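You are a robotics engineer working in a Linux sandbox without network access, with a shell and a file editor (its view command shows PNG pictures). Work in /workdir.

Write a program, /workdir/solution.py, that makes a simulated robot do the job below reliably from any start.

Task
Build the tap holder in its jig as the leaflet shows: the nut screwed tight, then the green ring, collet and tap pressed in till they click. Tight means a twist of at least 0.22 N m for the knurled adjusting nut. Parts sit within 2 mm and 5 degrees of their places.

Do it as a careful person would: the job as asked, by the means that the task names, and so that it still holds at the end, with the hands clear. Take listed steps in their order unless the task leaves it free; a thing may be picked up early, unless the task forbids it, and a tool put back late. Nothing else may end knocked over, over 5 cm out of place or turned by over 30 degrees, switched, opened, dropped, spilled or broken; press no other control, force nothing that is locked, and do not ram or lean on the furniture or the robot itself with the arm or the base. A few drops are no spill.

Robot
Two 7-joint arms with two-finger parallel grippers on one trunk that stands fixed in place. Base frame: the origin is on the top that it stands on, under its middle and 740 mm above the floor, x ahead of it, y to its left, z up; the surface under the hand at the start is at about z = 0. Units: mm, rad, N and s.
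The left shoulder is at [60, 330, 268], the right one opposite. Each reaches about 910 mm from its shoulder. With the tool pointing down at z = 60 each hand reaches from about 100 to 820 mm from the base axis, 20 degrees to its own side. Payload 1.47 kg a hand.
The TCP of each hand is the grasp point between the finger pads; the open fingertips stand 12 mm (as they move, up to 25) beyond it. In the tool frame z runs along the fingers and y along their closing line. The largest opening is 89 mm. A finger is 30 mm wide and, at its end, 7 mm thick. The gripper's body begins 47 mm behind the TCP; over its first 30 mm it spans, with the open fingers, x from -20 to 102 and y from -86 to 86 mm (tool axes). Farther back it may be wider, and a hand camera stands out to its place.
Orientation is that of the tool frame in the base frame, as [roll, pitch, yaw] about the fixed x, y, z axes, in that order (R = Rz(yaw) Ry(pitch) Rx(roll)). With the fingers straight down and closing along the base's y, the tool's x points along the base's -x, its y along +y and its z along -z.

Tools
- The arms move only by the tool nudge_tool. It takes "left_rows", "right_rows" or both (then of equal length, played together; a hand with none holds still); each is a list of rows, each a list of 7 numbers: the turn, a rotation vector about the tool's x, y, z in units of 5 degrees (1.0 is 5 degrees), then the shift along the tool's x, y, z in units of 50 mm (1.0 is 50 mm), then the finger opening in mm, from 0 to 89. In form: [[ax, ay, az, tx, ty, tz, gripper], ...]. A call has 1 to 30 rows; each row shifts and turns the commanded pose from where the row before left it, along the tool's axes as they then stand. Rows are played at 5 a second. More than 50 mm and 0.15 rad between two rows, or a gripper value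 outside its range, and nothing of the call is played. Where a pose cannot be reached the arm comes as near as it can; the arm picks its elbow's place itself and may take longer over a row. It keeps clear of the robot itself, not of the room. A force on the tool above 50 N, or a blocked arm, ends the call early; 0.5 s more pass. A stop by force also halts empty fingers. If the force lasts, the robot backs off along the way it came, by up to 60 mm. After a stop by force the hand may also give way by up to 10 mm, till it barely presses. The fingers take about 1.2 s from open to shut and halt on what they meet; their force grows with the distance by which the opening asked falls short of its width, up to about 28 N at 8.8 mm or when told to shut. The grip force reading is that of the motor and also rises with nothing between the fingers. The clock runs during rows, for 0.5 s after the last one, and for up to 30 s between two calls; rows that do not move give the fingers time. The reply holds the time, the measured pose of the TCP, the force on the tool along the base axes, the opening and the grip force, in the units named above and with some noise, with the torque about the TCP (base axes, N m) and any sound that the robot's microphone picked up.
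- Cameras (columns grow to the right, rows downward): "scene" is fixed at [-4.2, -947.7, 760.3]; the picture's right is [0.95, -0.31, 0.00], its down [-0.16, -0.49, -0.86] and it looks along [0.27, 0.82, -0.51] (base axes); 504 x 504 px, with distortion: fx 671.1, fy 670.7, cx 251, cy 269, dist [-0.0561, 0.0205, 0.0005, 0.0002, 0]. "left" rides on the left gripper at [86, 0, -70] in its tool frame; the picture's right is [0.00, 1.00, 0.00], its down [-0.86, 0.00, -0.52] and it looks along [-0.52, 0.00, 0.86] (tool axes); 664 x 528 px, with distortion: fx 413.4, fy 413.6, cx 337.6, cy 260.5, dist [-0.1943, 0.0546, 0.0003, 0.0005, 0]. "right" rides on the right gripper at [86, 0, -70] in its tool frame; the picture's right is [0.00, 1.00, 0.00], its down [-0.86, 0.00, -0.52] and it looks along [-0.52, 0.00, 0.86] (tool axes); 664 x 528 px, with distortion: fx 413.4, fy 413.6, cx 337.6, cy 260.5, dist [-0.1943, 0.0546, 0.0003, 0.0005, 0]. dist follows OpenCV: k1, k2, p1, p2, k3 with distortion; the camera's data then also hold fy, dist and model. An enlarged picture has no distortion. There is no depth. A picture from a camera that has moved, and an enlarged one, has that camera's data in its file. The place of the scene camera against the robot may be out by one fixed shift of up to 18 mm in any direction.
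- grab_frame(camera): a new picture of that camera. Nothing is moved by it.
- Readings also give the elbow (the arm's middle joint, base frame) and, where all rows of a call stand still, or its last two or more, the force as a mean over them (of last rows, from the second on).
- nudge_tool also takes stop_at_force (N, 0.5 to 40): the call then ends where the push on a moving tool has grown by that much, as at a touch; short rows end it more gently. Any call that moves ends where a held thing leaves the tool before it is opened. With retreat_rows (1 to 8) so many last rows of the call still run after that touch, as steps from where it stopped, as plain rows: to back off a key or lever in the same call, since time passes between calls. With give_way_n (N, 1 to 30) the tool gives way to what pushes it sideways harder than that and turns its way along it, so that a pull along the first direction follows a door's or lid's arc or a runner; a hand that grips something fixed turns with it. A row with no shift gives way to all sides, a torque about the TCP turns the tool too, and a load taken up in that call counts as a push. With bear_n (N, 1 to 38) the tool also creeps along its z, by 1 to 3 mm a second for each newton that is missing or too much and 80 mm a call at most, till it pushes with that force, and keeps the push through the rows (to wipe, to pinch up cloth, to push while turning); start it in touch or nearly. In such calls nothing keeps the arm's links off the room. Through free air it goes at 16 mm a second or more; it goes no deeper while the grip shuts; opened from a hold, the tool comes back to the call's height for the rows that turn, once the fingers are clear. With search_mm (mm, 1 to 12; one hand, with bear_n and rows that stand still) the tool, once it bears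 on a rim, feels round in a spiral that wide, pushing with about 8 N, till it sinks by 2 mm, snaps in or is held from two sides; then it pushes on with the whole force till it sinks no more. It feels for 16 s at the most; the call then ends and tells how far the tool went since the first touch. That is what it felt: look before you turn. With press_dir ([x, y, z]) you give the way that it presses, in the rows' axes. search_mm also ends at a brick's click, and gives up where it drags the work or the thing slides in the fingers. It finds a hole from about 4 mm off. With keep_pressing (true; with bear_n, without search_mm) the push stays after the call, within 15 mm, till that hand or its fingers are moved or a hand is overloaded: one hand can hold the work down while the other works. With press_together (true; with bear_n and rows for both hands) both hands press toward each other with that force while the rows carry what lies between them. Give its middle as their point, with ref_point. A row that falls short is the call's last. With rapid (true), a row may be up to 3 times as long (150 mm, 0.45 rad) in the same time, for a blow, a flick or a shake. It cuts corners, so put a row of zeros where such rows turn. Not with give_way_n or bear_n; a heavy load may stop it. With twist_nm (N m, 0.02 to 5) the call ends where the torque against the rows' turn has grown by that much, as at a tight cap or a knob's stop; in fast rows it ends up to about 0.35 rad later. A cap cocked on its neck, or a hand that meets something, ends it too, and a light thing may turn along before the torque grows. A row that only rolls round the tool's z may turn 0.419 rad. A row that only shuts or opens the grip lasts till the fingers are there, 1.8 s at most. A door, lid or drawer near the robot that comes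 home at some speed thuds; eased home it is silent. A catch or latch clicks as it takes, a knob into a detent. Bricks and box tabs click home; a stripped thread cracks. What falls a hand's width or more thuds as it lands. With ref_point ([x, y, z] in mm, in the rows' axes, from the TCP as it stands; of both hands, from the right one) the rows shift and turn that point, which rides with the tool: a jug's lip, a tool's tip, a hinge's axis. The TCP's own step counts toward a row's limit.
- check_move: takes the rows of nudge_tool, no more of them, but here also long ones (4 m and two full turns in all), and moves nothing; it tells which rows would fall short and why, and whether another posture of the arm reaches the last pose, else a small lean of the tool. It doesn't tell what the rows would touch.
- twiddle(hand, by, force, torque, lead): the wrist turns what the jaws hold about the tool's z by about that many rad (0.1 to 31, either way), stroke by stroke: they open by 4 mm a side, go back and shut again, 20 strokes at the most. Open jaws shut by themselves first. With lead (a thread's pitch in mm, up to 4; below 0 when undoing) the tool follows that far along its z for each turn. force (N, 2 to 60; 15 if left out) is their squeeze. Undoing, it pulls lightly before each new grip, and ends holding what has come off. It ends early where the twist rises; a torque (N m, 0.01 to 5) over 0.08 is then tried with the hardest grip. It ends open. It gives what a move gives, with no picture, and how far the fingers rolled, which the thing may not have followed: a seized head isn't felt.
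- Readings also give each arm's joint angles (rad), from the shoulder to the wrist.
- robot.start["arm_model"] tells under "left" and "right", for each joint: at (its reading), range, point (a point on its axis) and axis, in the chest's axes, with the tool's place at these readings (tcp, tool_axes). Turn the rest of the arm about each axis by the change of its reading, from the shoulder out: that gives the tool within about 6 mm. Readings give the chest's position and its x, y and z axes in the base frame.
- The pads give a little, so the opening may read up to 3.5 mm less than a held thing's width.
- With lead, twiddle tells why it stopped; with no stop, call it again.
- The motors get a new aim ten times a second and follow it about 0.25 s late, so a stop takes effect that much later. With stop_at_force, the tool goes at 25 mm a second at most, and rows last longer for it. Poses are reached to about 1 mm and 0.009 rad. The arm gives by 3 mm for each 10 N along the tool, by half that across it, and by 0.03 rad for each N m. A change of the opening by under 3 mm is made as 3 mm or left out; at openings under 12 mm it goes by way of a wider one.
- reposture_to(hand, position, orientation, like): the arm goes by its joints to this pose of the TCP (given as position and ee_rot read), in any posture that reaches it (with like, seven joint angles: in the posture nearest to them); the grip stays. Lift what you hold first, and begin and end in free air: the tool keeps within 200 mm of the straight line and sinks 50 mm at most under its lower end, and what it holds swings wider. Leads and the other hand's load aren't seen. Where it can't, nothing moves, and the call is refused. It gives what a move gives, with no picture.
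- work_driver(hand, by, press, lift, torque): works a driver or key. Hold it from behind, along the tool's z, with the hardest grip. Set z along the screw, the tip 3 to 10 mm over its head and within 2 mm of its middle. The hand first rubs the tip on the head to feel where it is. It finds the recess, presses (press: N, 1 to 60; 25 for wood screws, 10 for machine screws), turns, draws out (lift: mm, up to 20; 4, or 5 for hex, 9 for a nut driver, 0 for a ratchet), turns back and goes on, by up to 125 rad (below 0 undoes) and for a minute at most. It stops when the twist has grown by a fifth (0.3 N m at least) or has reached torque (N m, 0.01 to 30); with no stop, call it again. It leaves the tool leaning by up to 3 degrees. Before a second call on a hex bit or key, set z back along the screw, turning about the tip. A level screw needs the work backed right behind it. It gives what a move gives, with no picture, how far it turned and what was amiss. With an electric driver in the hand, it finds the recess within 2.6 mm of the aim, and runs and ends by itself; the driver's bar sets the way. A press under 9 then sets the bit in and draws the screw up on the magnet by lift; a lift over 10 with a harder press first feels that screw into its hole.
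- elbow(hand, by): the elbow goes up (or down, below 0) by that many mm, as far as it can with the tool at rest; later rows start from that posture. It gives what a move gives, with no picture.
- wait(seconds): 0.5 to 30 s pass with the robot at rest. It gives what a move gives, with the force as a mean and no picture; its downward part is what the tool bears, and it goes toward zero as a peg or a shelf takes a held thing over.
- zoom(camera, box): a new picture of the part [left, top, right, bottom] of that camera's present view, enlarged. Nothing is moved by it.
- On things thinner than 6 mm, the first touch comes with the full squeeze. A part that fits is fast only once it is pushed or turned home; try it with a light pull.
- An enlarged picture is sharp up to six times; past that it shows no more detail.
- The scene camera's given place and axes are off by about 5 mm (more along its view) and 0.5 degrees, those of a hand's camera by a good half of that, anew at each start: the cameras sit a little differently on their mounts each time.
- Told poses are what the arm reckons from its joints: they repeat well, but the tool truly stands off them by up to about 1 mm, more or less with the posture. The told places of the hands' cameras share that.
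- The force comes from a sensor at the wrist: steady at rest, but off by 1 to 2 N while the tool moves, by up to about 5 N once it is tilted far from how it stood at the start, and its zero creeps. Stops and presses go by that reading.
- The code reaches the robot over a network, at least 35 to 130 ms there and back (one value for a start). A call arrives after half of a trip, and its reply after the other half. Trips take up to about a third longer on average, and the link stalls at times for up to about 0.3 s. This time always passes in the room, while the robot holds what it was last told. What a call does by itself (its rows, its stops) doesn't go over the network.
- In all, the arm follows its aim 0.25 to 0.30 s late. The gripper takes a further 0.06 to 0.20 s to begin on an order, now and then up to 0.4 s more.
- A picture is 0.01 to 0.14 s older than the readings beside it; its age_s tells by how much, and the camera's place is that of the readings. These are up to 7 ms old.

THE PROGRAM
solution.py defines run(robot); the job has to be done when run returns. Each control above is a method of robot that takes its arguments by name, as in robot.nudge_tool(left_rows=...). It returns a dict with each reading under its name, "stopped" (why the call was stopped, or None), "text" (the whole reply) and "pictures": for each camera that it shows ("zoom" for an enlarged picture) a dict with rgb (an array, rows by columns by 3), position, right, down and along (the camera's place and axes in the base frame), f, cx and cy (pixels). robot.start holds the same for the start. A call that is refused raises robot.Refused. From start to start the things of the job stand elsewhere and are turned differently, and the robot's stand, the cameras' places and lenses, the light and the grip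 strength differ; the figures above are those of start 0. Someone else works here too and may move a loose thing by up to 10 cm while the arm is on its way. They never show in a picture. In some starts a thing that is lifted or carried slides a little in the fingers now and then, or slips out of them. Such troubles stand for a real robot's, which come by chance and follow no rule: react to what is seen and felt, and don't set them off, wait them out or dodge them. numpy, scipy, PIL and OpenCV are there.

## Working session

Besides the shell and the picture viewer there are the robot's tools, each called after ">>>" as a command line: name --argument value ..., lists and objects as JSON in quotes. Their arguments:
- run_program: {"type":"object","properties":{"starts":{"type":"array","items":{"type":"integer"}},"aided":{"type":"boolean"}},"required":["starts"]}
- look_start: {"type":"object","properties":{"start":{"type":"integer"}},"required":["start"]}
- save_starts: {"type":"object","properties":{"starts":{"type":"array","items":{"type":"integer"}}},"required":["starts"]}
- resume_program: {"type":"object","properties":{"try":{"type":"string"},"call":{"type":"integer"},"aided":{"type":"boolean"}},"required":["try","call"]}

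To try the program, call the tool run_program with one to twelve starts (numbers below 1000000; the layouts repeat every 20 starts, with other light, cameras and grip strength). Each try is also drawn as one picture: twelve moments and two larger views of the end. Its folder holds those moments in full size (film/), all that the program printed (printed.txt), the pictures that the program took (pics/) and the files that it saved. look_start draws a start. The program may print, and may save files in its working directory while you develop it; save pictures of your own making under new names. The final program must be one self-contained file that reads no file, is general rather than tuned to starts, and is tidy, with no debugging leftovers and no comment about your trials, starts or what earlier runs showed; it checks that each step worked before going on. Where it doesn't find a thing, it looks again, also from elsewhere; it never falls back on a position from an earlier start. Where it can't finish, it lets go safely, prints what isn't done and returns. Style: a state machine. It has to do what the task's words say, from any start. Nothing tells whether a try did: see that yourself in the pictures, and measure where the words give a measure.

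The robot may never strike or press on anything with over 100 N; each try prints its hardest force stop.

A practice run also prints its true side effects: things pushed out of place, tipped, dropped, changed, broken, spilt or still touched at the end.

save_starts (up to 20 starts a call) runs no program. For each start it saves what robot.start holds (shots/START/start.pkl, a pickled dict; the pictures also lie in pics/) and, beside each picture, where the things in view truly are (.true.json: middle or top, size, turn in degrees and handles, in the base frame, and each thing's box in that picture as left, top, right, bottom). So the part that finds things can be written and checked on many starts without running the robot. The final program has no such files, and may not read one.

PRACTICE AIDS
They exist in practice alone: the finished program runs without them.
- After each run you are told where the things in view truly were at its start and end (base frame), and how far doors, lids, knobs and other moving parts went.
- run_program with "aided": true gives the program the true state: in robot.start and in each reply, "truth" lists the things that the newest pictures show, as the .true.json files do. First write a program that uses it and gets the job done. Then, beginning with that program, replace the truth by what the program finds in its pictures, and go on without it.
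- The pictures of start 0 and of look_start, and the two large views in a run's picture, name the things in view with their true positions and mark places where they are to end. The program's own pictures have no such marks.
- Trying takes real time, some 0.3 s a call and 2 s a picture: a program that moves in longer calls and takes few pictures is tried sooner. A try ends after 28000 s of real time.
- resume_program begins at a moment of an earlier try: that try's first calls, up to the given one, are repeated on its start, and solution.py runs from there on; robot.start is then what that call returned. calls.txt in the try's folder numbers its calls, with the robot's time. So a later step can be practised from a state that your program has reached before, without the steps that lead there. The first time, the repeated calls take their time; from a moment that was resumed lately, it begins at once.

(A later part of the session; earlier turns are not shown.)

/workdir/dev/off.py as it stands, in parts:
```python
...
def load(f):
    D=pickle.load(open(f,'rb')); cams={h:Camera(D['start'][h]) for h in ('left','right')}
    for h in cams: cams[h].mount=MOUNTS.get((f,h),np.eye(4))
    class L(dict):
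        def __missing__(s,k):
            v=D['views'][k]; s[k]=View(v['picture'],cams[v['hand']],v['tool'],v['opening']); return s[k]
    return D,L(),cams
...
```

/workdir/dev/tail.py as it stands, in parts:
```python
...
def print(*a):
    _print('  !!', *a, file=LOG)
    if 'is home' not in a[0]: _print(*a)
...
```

>>> run_program --starts '[400,401,402,403,404,405]' --aided false

```text
start 400: the program ran to its end; ended at 1305 s after 739 calls; force stops 0; side effects: none; picture: runs/057_start400/film.png
truly, at the start (base frame, mm): holder body middle [489.0, 120.0, 24.0], turned 89.0 degrees; friction disc middle [293.0, 355.0, 22.0], turned -83.0 degrees; drive ring middle [227.0, 270.0, 25.0], turned -83.0 degrees; friction disc middle [218.0, 346.0, 22.0], turned -83.0 degrees; pressure plate middle [297.0, -139.0, 23.0], turned -111.0 degrees; wave spring middle [302.0, 279.0, 23.0], turned -83.0 degrees; wave spring middle [271.0, -210.0, 23.0], turned -111.0 degrees; slip washer middle [311.0, 204.0, 22.0], turned -83.0 degrees; knurled adjusting nut middle [324.0, -68.0, 26.0], turned -111.0 degrees; size ring middle [294.0, 59.0, 11.0], turned 108.0 degrees; tap collet middle [358.0, -205.0, 21.0], turned 9.0 degrees; machine tap middle [342.0, -237.0, 53.0], turned -111.0 degrees; fittings board middle [333.0, -153.0, 16.0], turned -111.0 degrees; leaflet middle [596.0, 279.0, 133.0], turned -78.0 degrees; ring board middle [265.0, 275.0, 13.0], turned -83.0 degrees; tap box middle [670.0, -320.0, 11.0], turned -86.0 degrees
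truly, at the end (base frame, mm): holder body middle [350.0, 100.0, 63.0], turned -89.0 degrees; friction disc middle [350.0, 100.0, 55.0], turned -109.0 degrees; drive ring middle [350.0, 99.0, 61.0], turned -80.0 degrees; pressure plate middle [351.0, 100.0, 72.0], turned -81.0 degrees; wave spring middle [350.0, 99.0, 77.0], turned -112.0 degrees; slip washer middle [350.0, 99.0, 86.0], turned 152.0 degrees; knurled adjusting nut middle [350.0, 100.0, 94.0], turned 27.0 degrees; size ring middle [350.0, 100.0, 106.0], turned 166.0 degrees; tap collet middle [350.0, 100.0, 109.0], turned 115.0 degrees; machine tap middle [350.0, 100.0, 140.0], turned -73.0 degrees
the holder body is home (-0.3 mm)
the friction disc is home (-0.1 mm)
the drive ring is home (-0.5 mm)
the friction disc is home (-0.6 mm)
the pressure plate is home (-0.0 mm)
the wave spring is home (-0.6 mm)
the wave spring is home (-0.3 mm)
insert: the part left the fingers
the slip washer stands -3.4 mm from home
the slip washer isn't where it seemed to be
the slip washer is home (-0.6 mm)
the adjusting nut is home (-0.2 mm)
the green ring is home (-0.1 mm)
the collet is home (+0.1 mm)
the tap is home (+0.0 mm)
the tap holder is built

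start 401: the program ran to its end; ended at 1381 s after 811 calls; force stops 0; side effects: none; picture: runs/057_start401/film.png
truly, at the start (base frame, mm): holder body middle [217.0, -25.0, 48.0], turned -139.0 degrees; friction disc middle [329.0, 234.0, 22.0], turned -79.0 degrees; drive ring middle [269.0, 145.0, 25.0], turned -79.0 degrees; friction disc middle [254.0, 219.0, 22.0], turned -79.0 degrees; pressure plate middle [327.0, -231.0, 23.0], turned -89.0 degrees; wave spring middle [343.0, 159.0, 23.0], turned -79.0 degrees; wave spring middle [328.0, -307.0, 23.0], turned -89.0 degrees; slip washer middle [358.0, 85.0, 22.0], turned -79.0 degrees; knurled adjusting nut middle [326.0, -156.0, 26.0], turned -89.0 degrees; size ring middle [352.0, -403.0, 5.0], turned -80.0 degrees; tap collet middle [204.0, -352.0, 11.0], turned 116.0 degrees; machine tap middle [404.0, -306.0, 53.0], turned -89.0 degrees; leaflet middle [616.0, -5.0, 133.0], turned -90.0 degrees; tap box middle [670.0, -470.0, 11.0], turned -86.0 degrees; tap box middle [715.0, -480.0, 11.0], turned -93.0 degrees; fittings board middle [365.0, -231.0, 16.0], turned -89.0 degrees
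truly, at the end (base frame, mm): holder body middle [350.0, -50.0, 63.0], turned -89.0 degrees; friction disc middle [350.0, -50.0, 55.0], turned -50.0 degrees; drive ring middle [350.0, -50.0, 61.0], turned -107.0 degrees; pressure plate middle [350.0, -50.0, 72.0], turned -116.0 degrees; wave spring middle [350.0, -50.0, 77.0], turned -106.0 degrees; wave spring middle [350.0, -50.0, 82.0], turned -62.0 degrees; slip washer middle [350.0, -50.0, 86.0], turned -51.0 degrees; knurled adjusting nut middle [350.0, -50.0, 94.0], turned -81.0 degrees; size ring middle [350.0, -50.0, 106.0], turned -52.0 degrees; tap collet middle [350.0, -50.0, 109.0], turned 61.0 degrees; machine tap middle [350.0, -50.0, 140.0], turned -60.0 degrees
insert: the part left the fingers
the holder body isn't where it seemed to be
grasp: the part left the fingers
the holder body is home (-0.1 mm)
the friction disc is home (-0.3 mm)
the drive ring is home (-0.2 mm)
the friction disc is home (-0.5 mm)
the pressure plate is home (-0.3 mm)
the wave spring is home (-0.2 mm)
the wave spring is home (-0.1 mm)
the slip washer is home (-0.1 mm)
the adjusting nut is home (-0.5 mm)
the green ring is home (-0.1 mm)
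the collet seems to have moved
the collet isn't where it seemed to be
the collet is home (+0.3 mm)
the tap is home (-0.1 mm)
the tap holder is built

start 402: the program ran to its end; ended at 1060 s after 593 calls; force stops 0; side effects: none; picture: runs/057_start402/film.png
truly, at the start (base frame, mm): holder body middle [137.0, 107.0, 48.0], turned 16.0 degrees; friction disc middle [328.0, 233.0, 22.0], turned -78.0 degrees; drive ring middle [269.0, 144.0, 25.0], turned -78.0 degrees; friction disc middle [254.0, 218.0, 22.0], turned -78.0 degrees; wave spring middle [343.0, 159.0, 23.0], turned -78.0 degrees; wave spring middle [198.0, -395.0, 23.0], turned -93.0 degrees; slip washer middle [359.0, 85.0, 22.0], turned -78.0 degrees; size ring middle [393.0, -122.0, 5.0], turned 61.0 degrees; tap collet middle [303.0, -431.0, 20.0], turned 131.0 degrees; machine tap middle [274.0, -398.0, 53.0], turned -93.0 degrees; leaflet middle [540.0, -76.0, 133.0], turned -91.0 degrees; ring board middle [306.0, 151.0, 13.0], turned -78.0 degrees; fittings board middle [239.0, -321.0, 16.0], turned -93.0 degrees; tap box middle [620.0, -520.0, 11.0], turned -86.0 degrees; tap box middle [665.0, -530.0, 11.0], turned -93.0 degrees
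truly, at the end (base frame, mm): holder body middle [300.0, -100.0, 63.0], turned -89.0 degrees; friction disc middle [300.0, -100.0, 68.0], turned -79.0 degrees; drive ring middle [301.0, -101.0, 61.0], turned -106.0 degrees; friction disc middle [301.0, -101.0, 55.0], turned -106.0 degrees; pressure plate middle [300.0, -100.0, 72.0], turned -64.0 degrees; wave spring middle [300.0, -100.0, 77.0], turned -105.0 degrees; wave spring middle [300.0, -100.0, 82.0], turned -61.0 degrees; slip washer middle [300.0, -101.0, 86.0], turned -136.0 degrees; knurled adjusting nut middle [300.0, -100.0, 94.0], turned -76.0 degrees; size ring middle [300.0, -100.0, 106.0], turned 33.0 degrees; tap collet middle [300.0, -100.0, 109.0], turned 112.0 degrees; machine tap middle [300.0, -100.0, 140.0], turned -65.0 degrees
the holder body is home (-0.1 mm)
the friction disc is home (-0.4 mm)
the drive ring is home (-0.8 mm)
insert: the part left the fingers
the friction disc is home (-0.6 mm)
the pressure plate is home (-0.5 mm)
the wave spring is home (-0.5 mm)
the wave spring is home (-0.6 mm)
the slip washer is home (-0.5 mm)
the adjusting nut is home (-0.9 mm)
the green ring is home (-0.5 mm)
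the collet is home (-0.6 mm)
the tap is home (-0.6 mm)
the tap holder is built

start 403: the program ran to its end; ended at 1095 s after 626 calls; force stops 0; side effects: none; picture: runs/057_start403/film.png
truly, at the start (base frame, mm): holder body middle [168.0, 168.0, 48.0], turned -26.0 degrees; friction disc middle [431.0, 375.0, 22.0], turned -90.0 degrees; drive ring middle [355.0, 299.0, 25.0], turned -90.0 degrees; friction disc middle [355.0, 375.0, 22.0], turned -90.0 degrees; pressure plate middle [231.0, -191.0, 23.0], turned -75.0 degrees; wave spring middle [431.0, 299.0, 23.0], turned -90.0 degrees; wave spring middle [251.0, -264.0, 23.0], turned -75.0 degrees; slip washer middle [430.0, 223.0, 22.0], turned -90.0 degrees; knurled adjusting nut middle [212.0, -117.0, 26.0], turned -75.0 degrees; size ring middle [227.0, 47.0, 5.0], turned -85.0 degrees; tap collet middle [256.0, -72.0, 21.0], turned 151.0 degrees; machine tap middle [324.0, -245.0, 53.0], turned -75.0 degrees; ring board middle [393.0, 299.0, 13.0], turned -90.0 degrees; leaflet middle [635.0, 170.0, 133.0], turned -77.0 degrees; fittings board middle [268.0, -181.0, 16.0], turned -75.0 degrees
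truly, at the end (base frame, mm): holder body middle [350.0, 50.0, 63.0], turned -89.0 degrees; friction disc middle [350.0, 50.0, 68.0], turned -117.0 degrees; drive ring middle [351.0, 50.0, 61.0], turned -117.0 degrees; friction disc middle [350.0, 50.0, 55.0], turned -118.0 degrees; pressure plate middle [350.0, 50.0, 72.0], turned -46.0 degrees; wave spring middle [350.0, 50.0, 77.0], turned -118.0 degrees; wave spring middle [351.0, 50.0, 82.0], turned -47.0 degrees; slip washer middle [350.0, 50.0, 86.0], turned -118.0 degrees; knurled adjusting nut middle [350.0, 50.0, 94.0], turned -148.0 degrees; size ring middle [350.0, 50.0, 106.0], turned -57.0 degrees; tap collet middle [350.0, 50.0, 109.0], turned 131.0 degrees; machine tap middle [350.0, 50.0, 140.0], turned -47.0 degrees
the holder body is home (-0.3 mm)
the friction disc is home (-0.3 mm)
the drive ring is home (-0.5 mm)
the friction disc is home (-0.2 mm)
the pressure plate is home (-0.7 mm)
the wave spring is home (-0.3 mm)
the wave spring is home (-0.7 mm)
the slip washer is home (-0.1 mm)
the adjusting nut is home (-0.9 mm)
the green ring is home (-0.1 mm)
the collet is home (-0.2 mm)
the tap is home (-0.3 mm)
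the tap holder is built

start 404: the program ran to its end; ended at 1203 s after 698 calls; force stops 0; side effects: none; picture: runs/057_start404/film.png
truly, at the start (base frame, mm): holder body middle [202.0, 169.0, 48.0], turned -51.0 degrees; friction disc middle [423.0, 257.0, 22.0], turned -88.0 degrees; drive ring middle [350.0, 179.0, 25.0], turned -88.0 degrees; friction disc middle [347.0, 254.0, 22.0], turned -88.0 degrees; pressure plate middle [302.0, -215.0, 23.0], turned -90.0 degrees; wave spring middle [426.0, 181.0, 23.0], turned -88.0 degrees; wave spring middle [302.0, -291.0, 23.0], turned -90.0 degrees; slip washer middle [429.0, 105.0, 22.0], turned -88.0 degrees; knurled adjusting nut middle [302.0, -139.0, 26.0], turned -90.0 degrees; size ring middle [486.0, -238.0, 5.0], turned 75.0 degrees; tap collet middle [233.0, -242.0, 11.0], turned -27.0 degrees; machine tap middle [378.0, -291.0, 53.0], turned -90.0 degrees; ring board middle [388.0, 180.0, 13.0], turned -88.0 degrees; leaflet middle [610.0, 63.0, 133.0], turned -84.0 degrees; fittings board middle [340.0, -215.0, 16.0], turned -90.0 degrees
truly, at the end (base frame, mm): holder body middle [350.0, 0.0, 63.0], turned -90.0 degrees; friction disc middle [350.0, 0.0, 68.0], turned -117.0 degrees; drive ring middle [351.0, 0.0, 61.0], turned -60.0 degrees; friction disc middle [350.0, 1.0, 55.0], turned -60.0 degrees; pressure plate middle [350.0, 0.0, 72.0], turned -118.0 degrees; wave spring middle [351.0, 0.0, 77.0], turned -59.0 degrees; wave spring middle [351.0, 0.0, 82.0], turned -63.0 degrees; slip washer middle [351.0, 0.0, 86.0], turned -116.0 degrees; knurled adjusting nut middle [350.0, 0.0, 94.0], turned -136.0 degrees; size ring middle [350.0, 0.0,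 106.0], turned 32.0 degrees; tap collet middle [350.0, 0.0, 109.0], turned 76.0 degrees; machine tap middle [350.0, 0.0, 140.0], turned -62.0 degrees
the holder body is home (+0.3 mm)
the friction disc is home (+0.2 mm)
the drive ring is home (-0.0 mm)
the friction disc is home (-0.2 mm)
the pressure plate is home (-0.6 mm)
the wave spring is home (-0.4 mm)
the wave spring is home (-0.4 mm)
the slip washer is home (-0.1 mm)
the adjusting nut is home (-0.6 mm)
insert: the part left the fingers
the green ring isn't where it seemed to be
the green ring didn't go in
the green ring is home (-0.2 mm)
grasp: the part left the fingers
the collet is home (+0.0 mm)
the tap is home (-0.2 mm)
the tap holder is built

start 405: the program ran to its end; ended at 1095 s after 653 calls; force stops 0; side effects: none; picture: runs/057_start405/film.png
truly, at the start (base frame, mm): holder body middle [211.0, -32.0, 48.0], turned 33.0 degrees; friction disc middle [280.0, 229.0, 22.0], turned -102.0 degrees; drive ring middle [190.0, 171.0, 25.0], turned -102.0 degrees; friction disc middle [206.0, 245.0, 22.0], turned -102.0 degrees; pressure plate middle [193.0, -218.0, 23.0], turned -99.0 degrees; wave spring middle [264.0, 155.0, 23.0], turned -102.0 degrees; slip washer middle [249.0, 81.0, 22.0], turned -102.0 degrees; knurled adjusting nut middle [206.0, -143.0, 26.0], turned -99.0 degrees; size ring middle [405.0, -223.0, 5.0], turned -168.0 degrees; tap collet middle [365.0, -365.0, 11.0], turned -18.0 degrees; machine tap middle [256.0, -305.0, 53.0], turned -99.0 degrees; leaflet middle [494.0, 230.0, 133.0], turned -83.0 degrees; fittings board middle [231.0, -224.0, 16.0], turned -99.0 degrees; ring board middle [227.0, 163.0, 13.0], turned -102.0 degrees
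truly, at the end (base frame, mm): holder body middle [350.0, 0.0, 63.0], turned -89.0 degrees; friction disc middle [350.0, 0.0, 55.0], turned -73.0 degrees; drive ring middle [351.0, 0.0, 61.0], turned -130.0 degrees; pressure plate middle [351.0, 0.0, 72.0], turned -67.0 degrees; wave spring middle [351.0, -1.0, 77.0], turned -123.0 degrees; wave spring middle [351.0, 0.0, 82.0], turned -68.0 degrees; slip washer middle [350.0, 0.0, 86.0], turned -73.0 degrees; knurled adjusting nut middle [350.0, 0.0, 94.0], turned -111.0 degrees; size ring middle [350.0, 0.0, 106.0], turned -127.0 degrees; tap collet middle [350.0, 0.0, 109.0], turned -44.0 degrees; machine tap middle [350.0, 0.0, 140.0], turned -101.0 degrees
the holder body is home (+0.0 mm)
the friction disc is home (-0.3 mm)
the drive ring is home (-0.1 mm)
the friction disc is home (-0.2 mm)
the pressure plate is home (-0.2 mm)
the wave spring is home (-0.5 mm)
the wave spring is home (-0.2 mm)
the slip washer is home (-0.5 mm)
the adjusting nut is home (-0.5 mm)
the green ring didn't go in
the green ring is home (-0.0 mm)
the collet is home (+0.0 mm)
the tap is home (-0.3 mm)
the tap holder is built
```

```bash
cd /workdir && cat src/*.py | diff - solution.py && echo same && ls runs | tail -8 && ls runs/057_start400 runs/057_start400/film
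```

```text
same
055_start319
056_start319
057_start400
057_start401
057_start402
057_start403
057_start404
057_start405
runs/057_start400:
calls.txt
film
film.png
pics
printed.txt
solution.py

runs/057_start400/film:
00_0s.png
01_68s.png
02_94s.png
03_166s.png
04_234s.png
05_331s.png
06_409s.png
07_561s.png
08_767s.png
09_1021s.png
10_1149s.png
11_1305s.png
```

View /workdir/runs/057_start400/film.png

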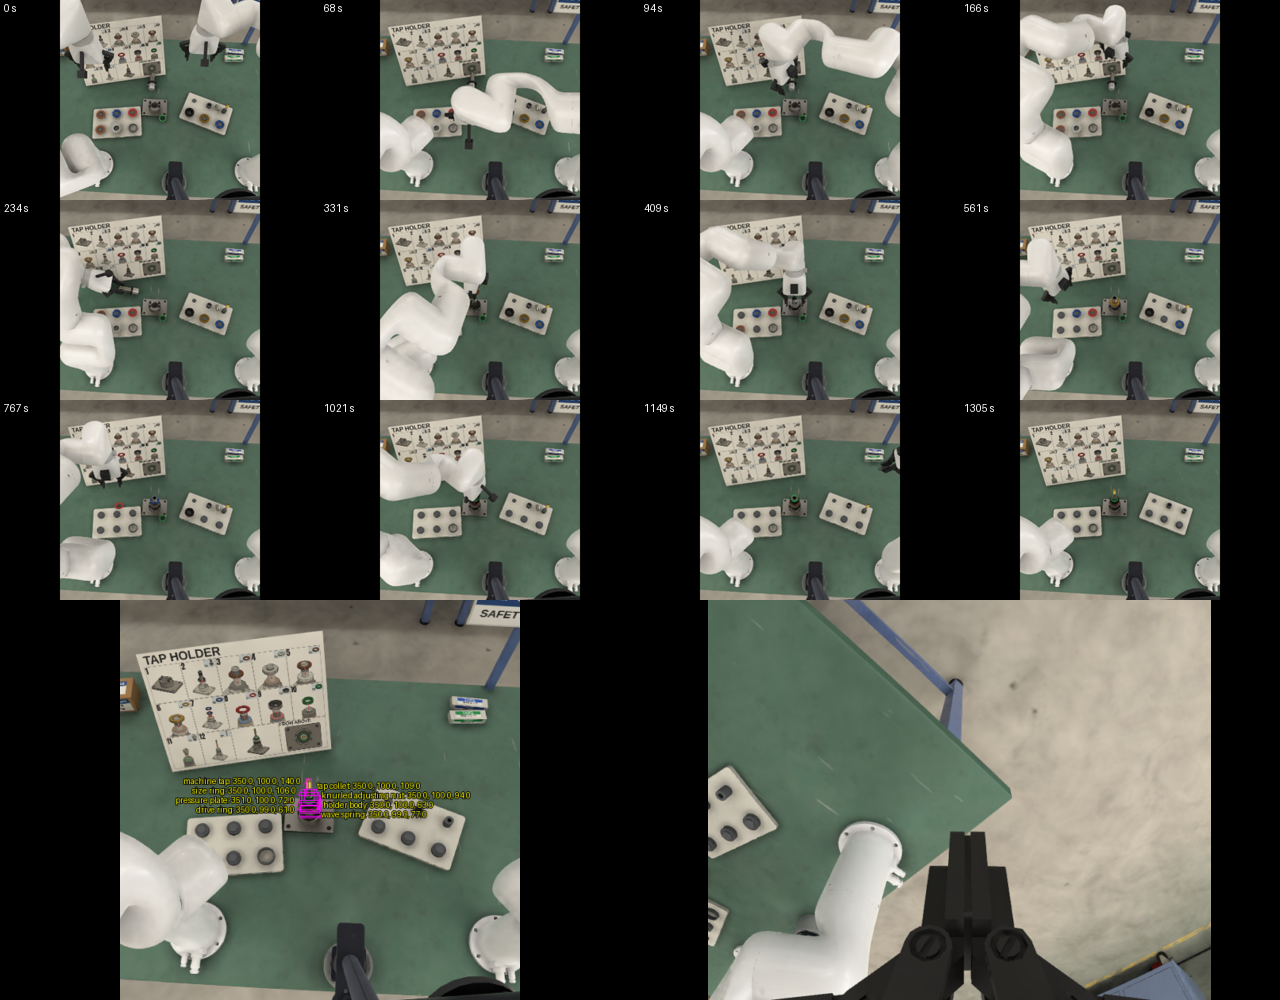

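>>> run_program --starts '[406,407,408,409,410,411]' --aided false

```text
start 406: the program ran to its end; ended at 1248 s after 705 calls; force stops 0; side effects: none; picture: runs/058_start406/film.png
truly, at the start (base frame, mm): holder body middle [398.0, 121.0, 48.0], turned -120.0 degrees; friction disc middle [278.0, 205.0, 22.0], turned -110.0 degrees; drive ring middle [180.0, 160.0, 25.0], turned -110.0 degrees; friction disc middle [206.0, 231.0, 22.0], turned -110.0 degrees; pressure plate middle [208.0, -203.0, 23.0], turned -88.0 degrees; wave spring middle [252.0, 134.0, 23.0], turned -110.0 degrees; wave spring middle [211.0, -279.0, 23.0], turned -88.0 degrees; slip washer middle [226.0, 62.0, 22.0], turned -110.0 degrees; knurled adjusting nut middle [205.0, -127.0, 26.0], turned -88.0 degrees; size ring middle [447.0, -195.0, 5.0], turned 46.0 degrees; tap collet middle [263.0, -45.0, 11.0], turned -118.0 degrees; machine tap middle [287.0, -276.0, 53.0], turned -88.0 degrees; leaflet middle [642.0, 107.0, 133.0], turned -99.0 degrees; ring board middle [216.0, 147.0, 13.0], turned -110.0 degrees; fittings board middle [246.0, -201.0, 16.0], turned -88.0 degrees
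truly, at the end (base frame, mm): holder body middle [350.0, 0.0, 63.0], turned -90.0 degrees; friction disc middle [350.0, 0.0, 55.0], turned -82.0 degrees; drive ring middle [350.0, 0.0, 61.0], turned -137.0 degrees; pressure plate middle [350.0, 1.0, 72.0], turned -60.0 degrees; wave spring middle [351.0, 0.0, 77.0], turned -137.0 degrees; wave spring middle [351.0, 0.0, 82.0], turned -61.0 degrees; slip washer middle [351.0, 0.0, 86.0], turned -83.0 degrees; knurled adjusting nut middle [350.0, 0.0, 94.0], turned -130.0 degrees; size ring middle [350.0, 0.0, 106.0], turned 72.0 degrees; tap collet middle [350.0, 0.0, 109.0], turned -136.0 degrees; machine tap middle [350.0, 0.0, 140.0], turned -63.0 degrees
the holder body is home (-0.7 mm)
the friction disc is home (-0.6 mm)
the drive ring is home (-0.8 mm)
the friction disc is home (-0.9 mm)
the pressure plate is home (-0.8 mm)
the wave spring is home (-1.0 mm)
the wave spring is home (-0.6 mm)
the slip washer is home (-0.9 mm)
insert: the part left the fingers
the adjusting nut isn't where it seemed to be
the adjusting nut is home (-0.7 mm)
the green ring is home (-0.3 mm)
the collet isn't where it seemed to be
the collet is home (-0.4 mm)
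the tap is home (-0.6 mm)
the tap holder is built

start 407: the program ran to its end; ended at 1210 s after 702 calls; force stops 0; side effects: none; picture: runs/058_start407/film.png
truly, at the start (base frame, mm): holder body middle [486.0, 84.0, 22.0], turned -64.0 degrees; friction disc middle [248.0, 229.0, 22.0], turned -84.0 degrees; drive ring middle [180.0, 146.0, 25.0], turned -84.0 degrees; friction disc middle [172.0, 221.0, 22.0], turned -84.0 degrees; pressure plate middle [256.0, -233.0, 23.0], turned -100.0 degrees; wave spring middle [256.0, 154.0, 23.0], turned -84.0 degrees; wave spring middle [243.0, -308.0, 23.0], turned -100.0 degrees; slip washer middle [264.0, 78.0, 22.0], turned -84.0 degrees; knurled adjusting nut middle [270.0, -159.0, 26.0], turned -100.0 degrees; size ring middle [297.0, -58.0, 11.0], turned 45.0 degrees; tap collet middle [453.0, -193.0, 11.0], turned 106.0 degrees; machine tap middle [317.0, -322.0, 53.0], turned -100.0 degrees; leaflet middle [633.0, 79.0, 133.0], turned -86.0 degrees; fittings board middle [294.0, -240.0, 16.0], turned -100.0 degrees; ring board middle [218.0, 150.0, 13.0], turned -84.0 degrees; tap box middle [670.0, -420.0, 11.0], turned -86.0 degrees
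truly, at the end (base frame, mm): holder body middle [350.0, 0.0, 63.0], turned 91.0 degrees; drive ring middle [350.0, -1.0, 61.0], turned -111.0 degrees; pressure plate middle [350.0, 0.0, 72.0], turned -47.0 degrees; wave spring middle [350.0, 0.0, 77.0], turned -54.0 degrees; wave spring middle [350.0, 0.0, 82.0], turned -41.0 degrees; slip washer middle [350.0, -1.0, 86.0], turned -112.0 degrees; knurled adjusting nut middle [350.0, 0.0, 94.0], turned -141.0 degrees; size ring middle [350.0, 0.0, 106.0], turned 71.0 degrees; tap collet middle [350.0, 0.0, 109.0], turned 110.0 degrees; machine tap middle [350.0, 0.0, 140.0], turned -72.0 degrees
insert: the part left the fingers
the holder body isn't where it seemed to be
the holder body is home (-0.1 mm)
the friction disc is home (-0.1 mm)
the drive ring is home (-0.3 mm)
the friction disc is home (-0.3 mm)
the pressure plate is home (-0.5 mm)
the wave spring is home (-0.4 mm)
the wave spring is home (-0.3 mm)
the slip washer is home (-0.3 mm)
the adjusting nut is home (-0.6 mm)
the green ring is home (-0.1 mm)
the collet is home (-0.1 mm)
the tap is home (-0.1 mm)
the tap holder is built

start 408: the program ran to its end; ended at 1264 s after 730 calls; force stops 0; side effects: none; picture: runs/058_start408/film.png
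truly, at the start (base frame, mm): holder body middle [425.0, 207.0, 48.0], turned -4.0 degrees; friction disc middle [286.0, 269.0, 22.0], turned -73.0 degrees; drive ring middle [236.0, 174.0, 25.0], turned -73.0 degrees; friction disc middle [213.0, 247.0, 22.0], turned -73.0 degrees; pressure plate middle [264.0, -213.0, 23.0], turned -82.0 degrees; wave spring middle [308.0, 197.0, 23.0], turned -73.0 degrees; wave spring middle [274.0, -288.0, 23.0], turned -82.0 degrees; slip washer middle [331.0, 124.0, 22.0], turned -73.0 degrees; knurled adjusting nut middle [254.0, -137.0, 26.0], turned -82.0 degrees; size ring middle [446.0, -295.0, 5.0], turned -156.0 degrees; tap collet middle [211.0, 17.0, 11.0], turned -14.0 degrees; machine tap middle [350.0, -278.0, 53.0], turned -82.0 degrees; fittings board middle [302.0, -208.0, 16.0], turned -82.0 degrees; leaflet middle [590.0, 92.0, 133.0], turned -92.0 degrees; tap box middle [670.0, -420.0, 11.0], turned -86.0 degrees; ring board middle [272.0, 185.0, 13.0], turned -73.0 degrees
truly, at the end (base frame, mm): holder body middle [350.0, 0.0, 63.0], turned -89.0 degrees; friction disc middle [350.0, 0.0, 55.0], turned -42.0 degrees; drive ring middle [350.0, 1.0, 61.0], turned -100.0 degrees; pressure plate middle [350.0, 0.0, 72.0], turned -117.0 degrees; wave spring middle [350.0, 0.0, 77.0], turned -44.0 degrees; wave spring middle [350.0, 0.0, 82.0], turned -54.0 degrees; slip washer middle [350.0, 0.0, 86.0], turned -45.0 degrees; knurled adjusting nut middle [350.0, 0.0, 94.0], turned -103.0 degrees; size ring middle [350.0, 0.0, 106.0], turned -128.0 degrees; tap collet middle [350.0, 0.0, 109.0], turned 97.0 degrees; machine tap middle [350.0, 0.0, 140.0], turned -54.0 degrees
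grasp: the part left the fingers
the holder body isn't where it seemed to be
the holder body is home (-0.4 mm)
the friction disc is home (-0.3 mm)
the drive ring is home (-0.3 mm)
the friction disc is home (-0.5 mm)
the pressure plate didn't go in
the pressure plate is home (-0.5 mm)
the wave spring is home (-0.5 mm)
the wave spring is home (-0.5 mm)
the slip washer is home (-0.3 mm)
the adjusting nut is home (-0.6 mm)
the green ring is home (-0.1 mm)
the collet is home (+0.0 mm)
the tap is home (-0.3 mm)
the tap holder is built

start 409: the program ran to its end; ended at 1152 s after 692 calls; force stops 0; side effects: none; picture: runs/058_start409/film.png
truly, at the start (base frame, mm): holder body middle [479.0, 278.0, 48.0], turned -81.0 degrees; friction disc middle [330.0, 194.0, 22.0], turned -77.0 degrees; drive ring middle [273.0, 103.0, 25.0], turned -77.0 degrees; friction disc middle [256.0, 177.0, 22.0], turned -77.0 degrees; pressure plate middle [229.0, -316.0, 23.0], turned -95.0 degrees; wave spring middle [347.0, 120.0, 23.0], turned -77.0 degrees; wave spring middle [222.0, -392.0, 23.0], turned -95.0 degrees; slip washer middle [365.0, 46.0, 22.0], turned -77.0 degrees; knurled adjusting nut middle [235.0, -241.0, 26.0], turned -95.0 degrees; size ring middle [218.0, -153.0, 5.0], turned -131.0 degrees; tap collet middle [437.0, -416.0, 11.0], turned 178.0 degrees; machine tap middle [298.0, -399.0, 53.0], turned -95.0 degrees; leaflet middle [573.0, 12.0, 133.0], turned -92.0 degrees; ring board middle [310.0, 112.0, 13.0], turned -77.0 degrees; fittings board middle [266.0, -320.0, 16.0], turned -95.0 degrees
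truly, at the end (base frame, mm): holder body middle [350.0, -100.0, 63.0], turned 91.0 degrees; friction disc middle [351.0, -100.0, 68.0], turned -48.0 degrees; drive ring middle [351.0, -100.0, 61.0], turned -48.0 degrees; friction disc middle [350.0, -101.0, 55.0], turned -105.0 degrees; pressure plate middle [350.0, -101.0, 72.0], turned -67.0 degrees; wave spring middle [350.0, -101.0, 77.0], turned -48.0 degrees; wave spring middle [351.0, -100.0, 82.0], turned -66.0 degrees; slip washer middle [350.0, -100.0, 86.0], turned -49.0 degrees; knurled adjusting nut middle [350.0, -100.0, 94.0], turned -82.0 degrees; size ring middle [350.0, -100.0, 106.0], turned -159.0 degrees; tap collet middle [350.0, -100.0, 109.0], turned -5.0 degrees; machine tap middle [350.0, -100.0, 140.0], turned -123.0 degrees
the holder body is home (-0.2 mm)
the friction disc is home (-0.0 mm)
the drive ring is home (-0.3 mm)
the friction disc is home (-0.1 mm)
the pressure plate is home (-0.9 mm)
the wave spring is home (-0.3 mm)
the wave spring is home (-1.0 mm)
the slip washer is home (-0.3 mm)
the adjusting nut is home (-1.0 mm)
the green ring is home (-0.6 mm)
the fingers missed the collet
the collet isn't where it seemed to be
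the collet is home (-0.7 mm)
the tap is home (-0.8 mm)
the tap holder is built

start 410: the program ran to its end; ended at 1103 s after 613 calls; force stops 0; side effects: none; picture: runs/058_start410/film.png
truly, at the start (base frame, mm): holder body middle [371.0, 359.0, 48.0], turned -82.0 degrees; friction disc middle [301.0, 257.0, 22.0], turned -99.0 degrees; drive ring middle [214.0, 194.0, 25.0], turned -99.0 degrees; friction disc middle [226.0, 269.0, 22.0], turned -99.0 degrees; pressure plate middle [274.0, -219.0, 23.0], turned -102.0 degrees; wave spring middle [289.0, 182.0, 23.0], turned -99.0 degrees; wave spring middle [259.0, -293.0, 23.0], turned -102.0 degrees; slip washer middle [277.0, 107.0, 22.0], turned -99.0 degrees; knurled adjusting nut middle [289.0, -144.0, 26.0], turned -102.0 degrees; size ring middle [228.0, -58.0, 5.0], turned -42.0 degrees; tap collet middle [233.0, -163.0, 11.0], turned -109.0 degrees; machine tap middle [333.0, -308.0, 53.0], turned -102.0 degrees; leaflet middle [609.0, 174.0, 133.0], turned -97.0 degrees; ring board middle [252.0, 188.0, 13.0], turned -99.0 degrees; fittings board middle [311.0, -226.0, 16.0], turned -102.0 degrees; screw carton middle [680.0, 560.0, 30.0], turned -82.0 degrees
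truly, at the end (base frame, mm): holder body middle [350.0, 0.0, 63.0], turned -89.0 degrees; drive ring middle [350.0, 0.0, 61.0], turned -71.0 degrees; pressure plate middle [350.0, 0.0, 72.0], turned -73.0 degrees; wave spring middle [350.0, 0.0, 77.0], turned -70.0 degrees; wave spring middle [350.0, 0.0, 82.0], turned -73.0 degrees; slip washer middle [350.0, 0.0, 86.0], turned -71.0 degrees; knurled adjusting nut middle [350.0, 0.0, 94.0], turned -88.0 degrees; size ring middle [350.0, 0.0, 106.0], turned -70.0 degrees; tap collet middle [350.0, 0.0, 109.0], turned 126.0 degrees; machine tap middle [350.0, 0.0, 140.0], turned -74.0 degrees
the holder body is home (-0.1 mm)
the friction disc is home (-0.0 mm)
the drive ring is home (-0.5 mm)
the friction disc is home (-0.5 mm)
the pressure plate is home (-0.8 mm)
the wave spring is home (-0.3 mm)
the wave spring is home (-0.8 mm)
the slip washer is home (-0.5 mm)
the adjusting nut is home (-1.0 mm)
the green ring is home (-0.4 mm)
the collet is home (-0.4 mm)
the tap is home (-0.8 mm)
the tap holder is built

start 411: the program ran to its end; ended at 1050 s after 618 calls; force stops 0; side effects: none; picture: runs/058_start411/film.png
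truly, at the start (base frame, mm): holder body middle [366.0, 76.0, 48.0], turned -14.0 degrees; friction disc middle [400.0, 321.0, 22.0], turned -98.0 degrees; drive ring middle [314.0, 256.0, 25.0], turned -98.0 degrees; friction disc middle [324.0, 331.0, 22.0], turned -98.0 degrees; pressure plate middle [194.0, -188.0, 23.0], turned -69.0 degrees; wave spring middle [389.0, 245.0, 23.0], turned -98.0 degrees; wave spring middle [221.0, -259.0, 23.0], turned -69.0 degrees; slip washer middle [379.0, 170.0, 22.0], turned -98.0 degrees; size ring middle [461.0, -112.0, 5.0], turned 70.0 degrees; tap collet middle [455.0, -53.0, 11.0], turned -105.0 degrees; machine tap middle [292.0, -233.0, 53.0], turned -69.0 degrees; ring board middle [352.0, 251.0, 13.0], turned -98.0 degrees; fittings board middle [229.0, -175.0, 16.0], turned -69.0 degrees; leaflet middle [648.0, 65.0, 133.0], turned -81.0 degrees
truly, at the end (base frame, mm): holder body middle [350.0, 0.0, 63.0], turned -89.0 degrees; friction disc middle [350.0, 0.0, 55.0], turned -126.0 degrees; drive ring middle [350.0, 0.0, 61.0], turned -126.0 degrees; friction disc middle [350.0, 0.0, 68.0], turned -126.0 degrees; pressure plate middle [350.0, 0.0, 72.0], turned -98.0 degrees; wave spring middle [350.0, 0.0, 77.0], turned -71.0 degrees; wave spring middle [350.0, 0.0, 82.0], turned -41.0 degrees; slip washer middle [351.0, 0.0, 86.0], turned -71.0 degrees; knurled adjusting nut middle [350.0, 0.0, 94.0], turned -142.0 degrees; size ring middle [350.0, 0.0, 106.0], turned 99.0 degrees; tap collet middle [350.0, 0.0, 109.0], turned -30.0 degrees; machine tap middle [350.0, 0.0, 140.0], turned -41.0 degrees
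the holder body is home (+0.0 mm)
the friction disc is home (-0.0 mm)
the drive ring is home (-0.1 mm)
the friction disc is home (-0.2 mm)
the pressure plate is home (+0.2 mm)
the wave spring is home (-0.2 mm)
the wave spring is home (-0.1 mm)
the slip washer is home (-0.0 mm)
the adjusting nut is home (-0.4 mm)
the green ring is home (+0.3 mm)
the collet is home (+0.4 mm)
the tap is home (+0.1 mm)
the tap holder is built
```

```bash
cd /workdir && cat > dev/ends.py <<'EOF'
import glob,sys,cv2,numpy as np
ims=[]
for a in sys.argv[1:]:
    for d in sorted(glob.glob('/workdir/runs/%s*'%a)):
        im=cv2.imread(sorted(glob.glob(d+'/film/*.png'))[-1]); im=cv2.resize(im,(480,480),interpolation=cv2.INTER_AREA)
        cv2.putText(im,d[-3:],(5,22),0,.7,(0,255,255),2); ims.append(im)
while len(ims)%4: ims.append(ims[0]*0)
cv2.imwrite('/workdir/view/ends.png',np.vstack([np.hstack(ims[i:i+4]) for i in range(0,len(ims),4)]))
EOF
python3 dev/ends.py 057 058; for d in runs/057_* runs/058_*; do echo "$d twiddles $(grep -c twiddle $d/calls.txt)"; done; grep twiddle runs/058_start410/calls.txt | cut -c1-400; tail -5 runs/058_start410/calls.txt | cut -c1-300
```

```text
runs/057_start400 twiddles 2
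runs/057_start401 twiddles 2
runs/057_start402 twiddles 2
runs/057_start403 twiddles 2
runs/057_start404 twiddles 2
runs/057_start405 twiddles 2
runs/058_start406 twiddles 2
runs/058_start407 twiddles 2
runs/058_start408 twiddles 2
runs/058_start409 twiddles 2
runs/058_start410 twiddles 2
runs/058_start411 twiddles 2
430 794.7 s twiddle
431 856.1 s twiddle
609 1094.8 s nudge_tool
610 1097.3 s nudge_tool
611 1098.7 s nudge_tool
612 1099.8 s nudge_tool
613 1103.2 s reposture_to
```

View /workdir/view/ends.png

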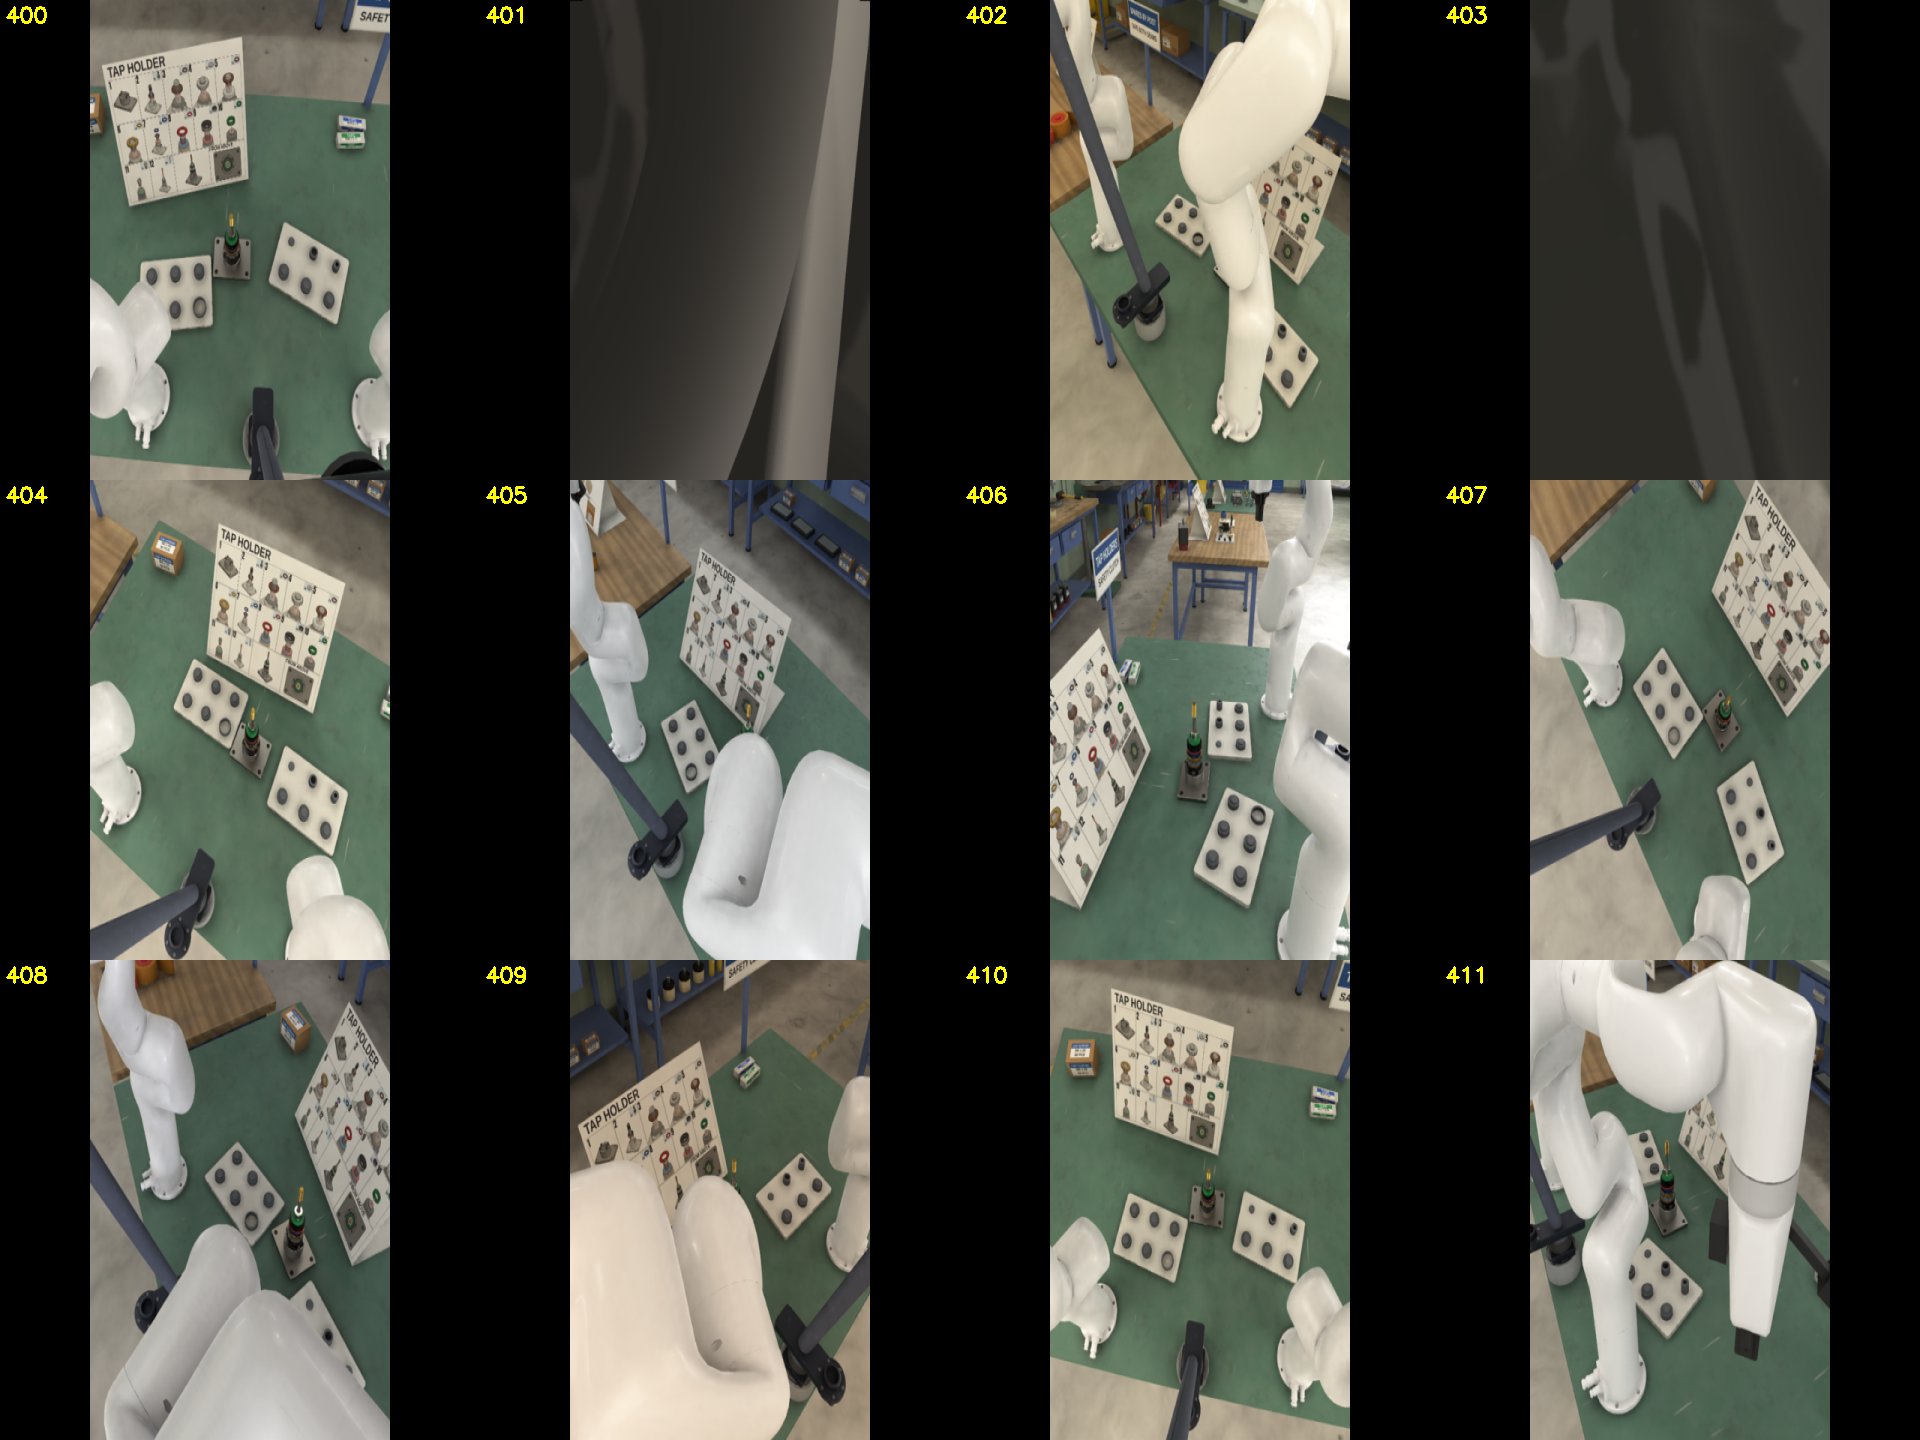

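```bash
cd /workdir && ls runs/057_start401/pics | head -5; python3 - <<'EOF'
import glob,json
for d in sorted(glob.glob('/workdir/runs/05[78]_*')):
    f=sorted(glob.glob(d+'/pics/*scene*.json'))
    if f:
        j=json.load(open(f[0])); print(d[-3:],j.get('position'),j.get('along'))
EOF
ls shots | head -30; python3 - <<'EOF'
import glob,pickle,numpy as np
for f in sorted(glob.glob('/workdir/shots/*/start.pkl'),key=lambda f:int(f.split('/')[-2])):
    s=pickle.load(open(f,'rb')); p=s['pictures']['scene']; print(f.split('/')[-2],np.round(p['position']),np.round(p['along'],2))
EOF
```

```text
000_left.json
000_left.png
000_right.json
000_right.png
000_scene.json
400 [-78.0, 52.2, 974.2] [0.4149, 0.0221, -0.9096]
401 [123.2, 630.9, 667.0] [0.1555, -0.7411, -0.6532]
402 [-303.9, -556.6, 742.7] [0.5159, 0.5359, -0.6684]
403 [159.8, -680.5, 678.2] [0.2021, 0.75, -0.6299]
404 [-30.4, -155.1, 958.6] [0.3738, 0.202, -0.9053]
405 [-142.7, -403.9, 900.8] [0.4077, 0.4527, -0.793]
406 [256.3, 739.9, 620.6] [0.0888, -0.8205, -0.5647]
407 [86.7, -101.8, 1020.2] [0.1213, 0.1659, -0.9787]
408 [-17.0, -428.9, 866.5] [0.2405, 0.528, -0.8145]
409 [-149.7, 415.8, 837.6] [0.4849, -0.4507, -0.7495]
410 [-69.4, -37.6, 981.7] [0.3708, 0.0535, -0.9272]
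411 [-92.8, -967.2, 802.4] [0.3695, 0.7145, -0.5941]
0
1
10
11
12
13
14
15
16
17
18
19
2
3
4
5
6
7
8
9
0 [  -4. -948.  760.] [ 0.27  0.82 -0.51]
1 [ -31. -575.  791.] [ 0.32  0.48 -0.81]
2 [ -24.  167. 1000.] [ 0.21 -0.35 -0.91]
3 [  156. -1021.   796.] [ 0.14  0.83 -0.54]
4 [-204.  362.  775.] [ 0.58 -0.39 -0.72]
5 [-192. -456.  844.] [ 0.53  0.44 -0.73]
6 [305. 744. 612.] [ 0.04 -0.83 -0.56]
7 [ -54. -510.  830.] [ 0.37  0.54 -0.76]
8 [-156. -356.  842.] [ 0.53  0.39 -0.75]
9 [ -76. -473.  916.] [ 0.34  0.51 -0.79]
10 [162. 783. 896.] [ 0.12 -0.7  -0.7 ]
11 [ -64. -450.  840.] [ 0.43  0.48 -0.77]
12 [142. 678. 626.] [ 0.1  -0.8  -0.59]
13 [-85.  -5. 771.] [ 0.47 -0.03 -0.88]
14 [ 131. -691.  667.] [ 0.12  0.75 -0.65]
15 [ -47. -485.  828.] [ 0.29  0.59 -0.75]
16 [ -32.  128. 1009.] [ 0.35 -0.14 -0.93]
17 [ 74. 689. 725.] [ 0.17 -0.71 -0.68]
18 [-189. -431.  780.] [ 0.57  0.43 -0.7 ]
19 [-148.  522.  837.] [ 0.47 -0.49 -0.74]
```

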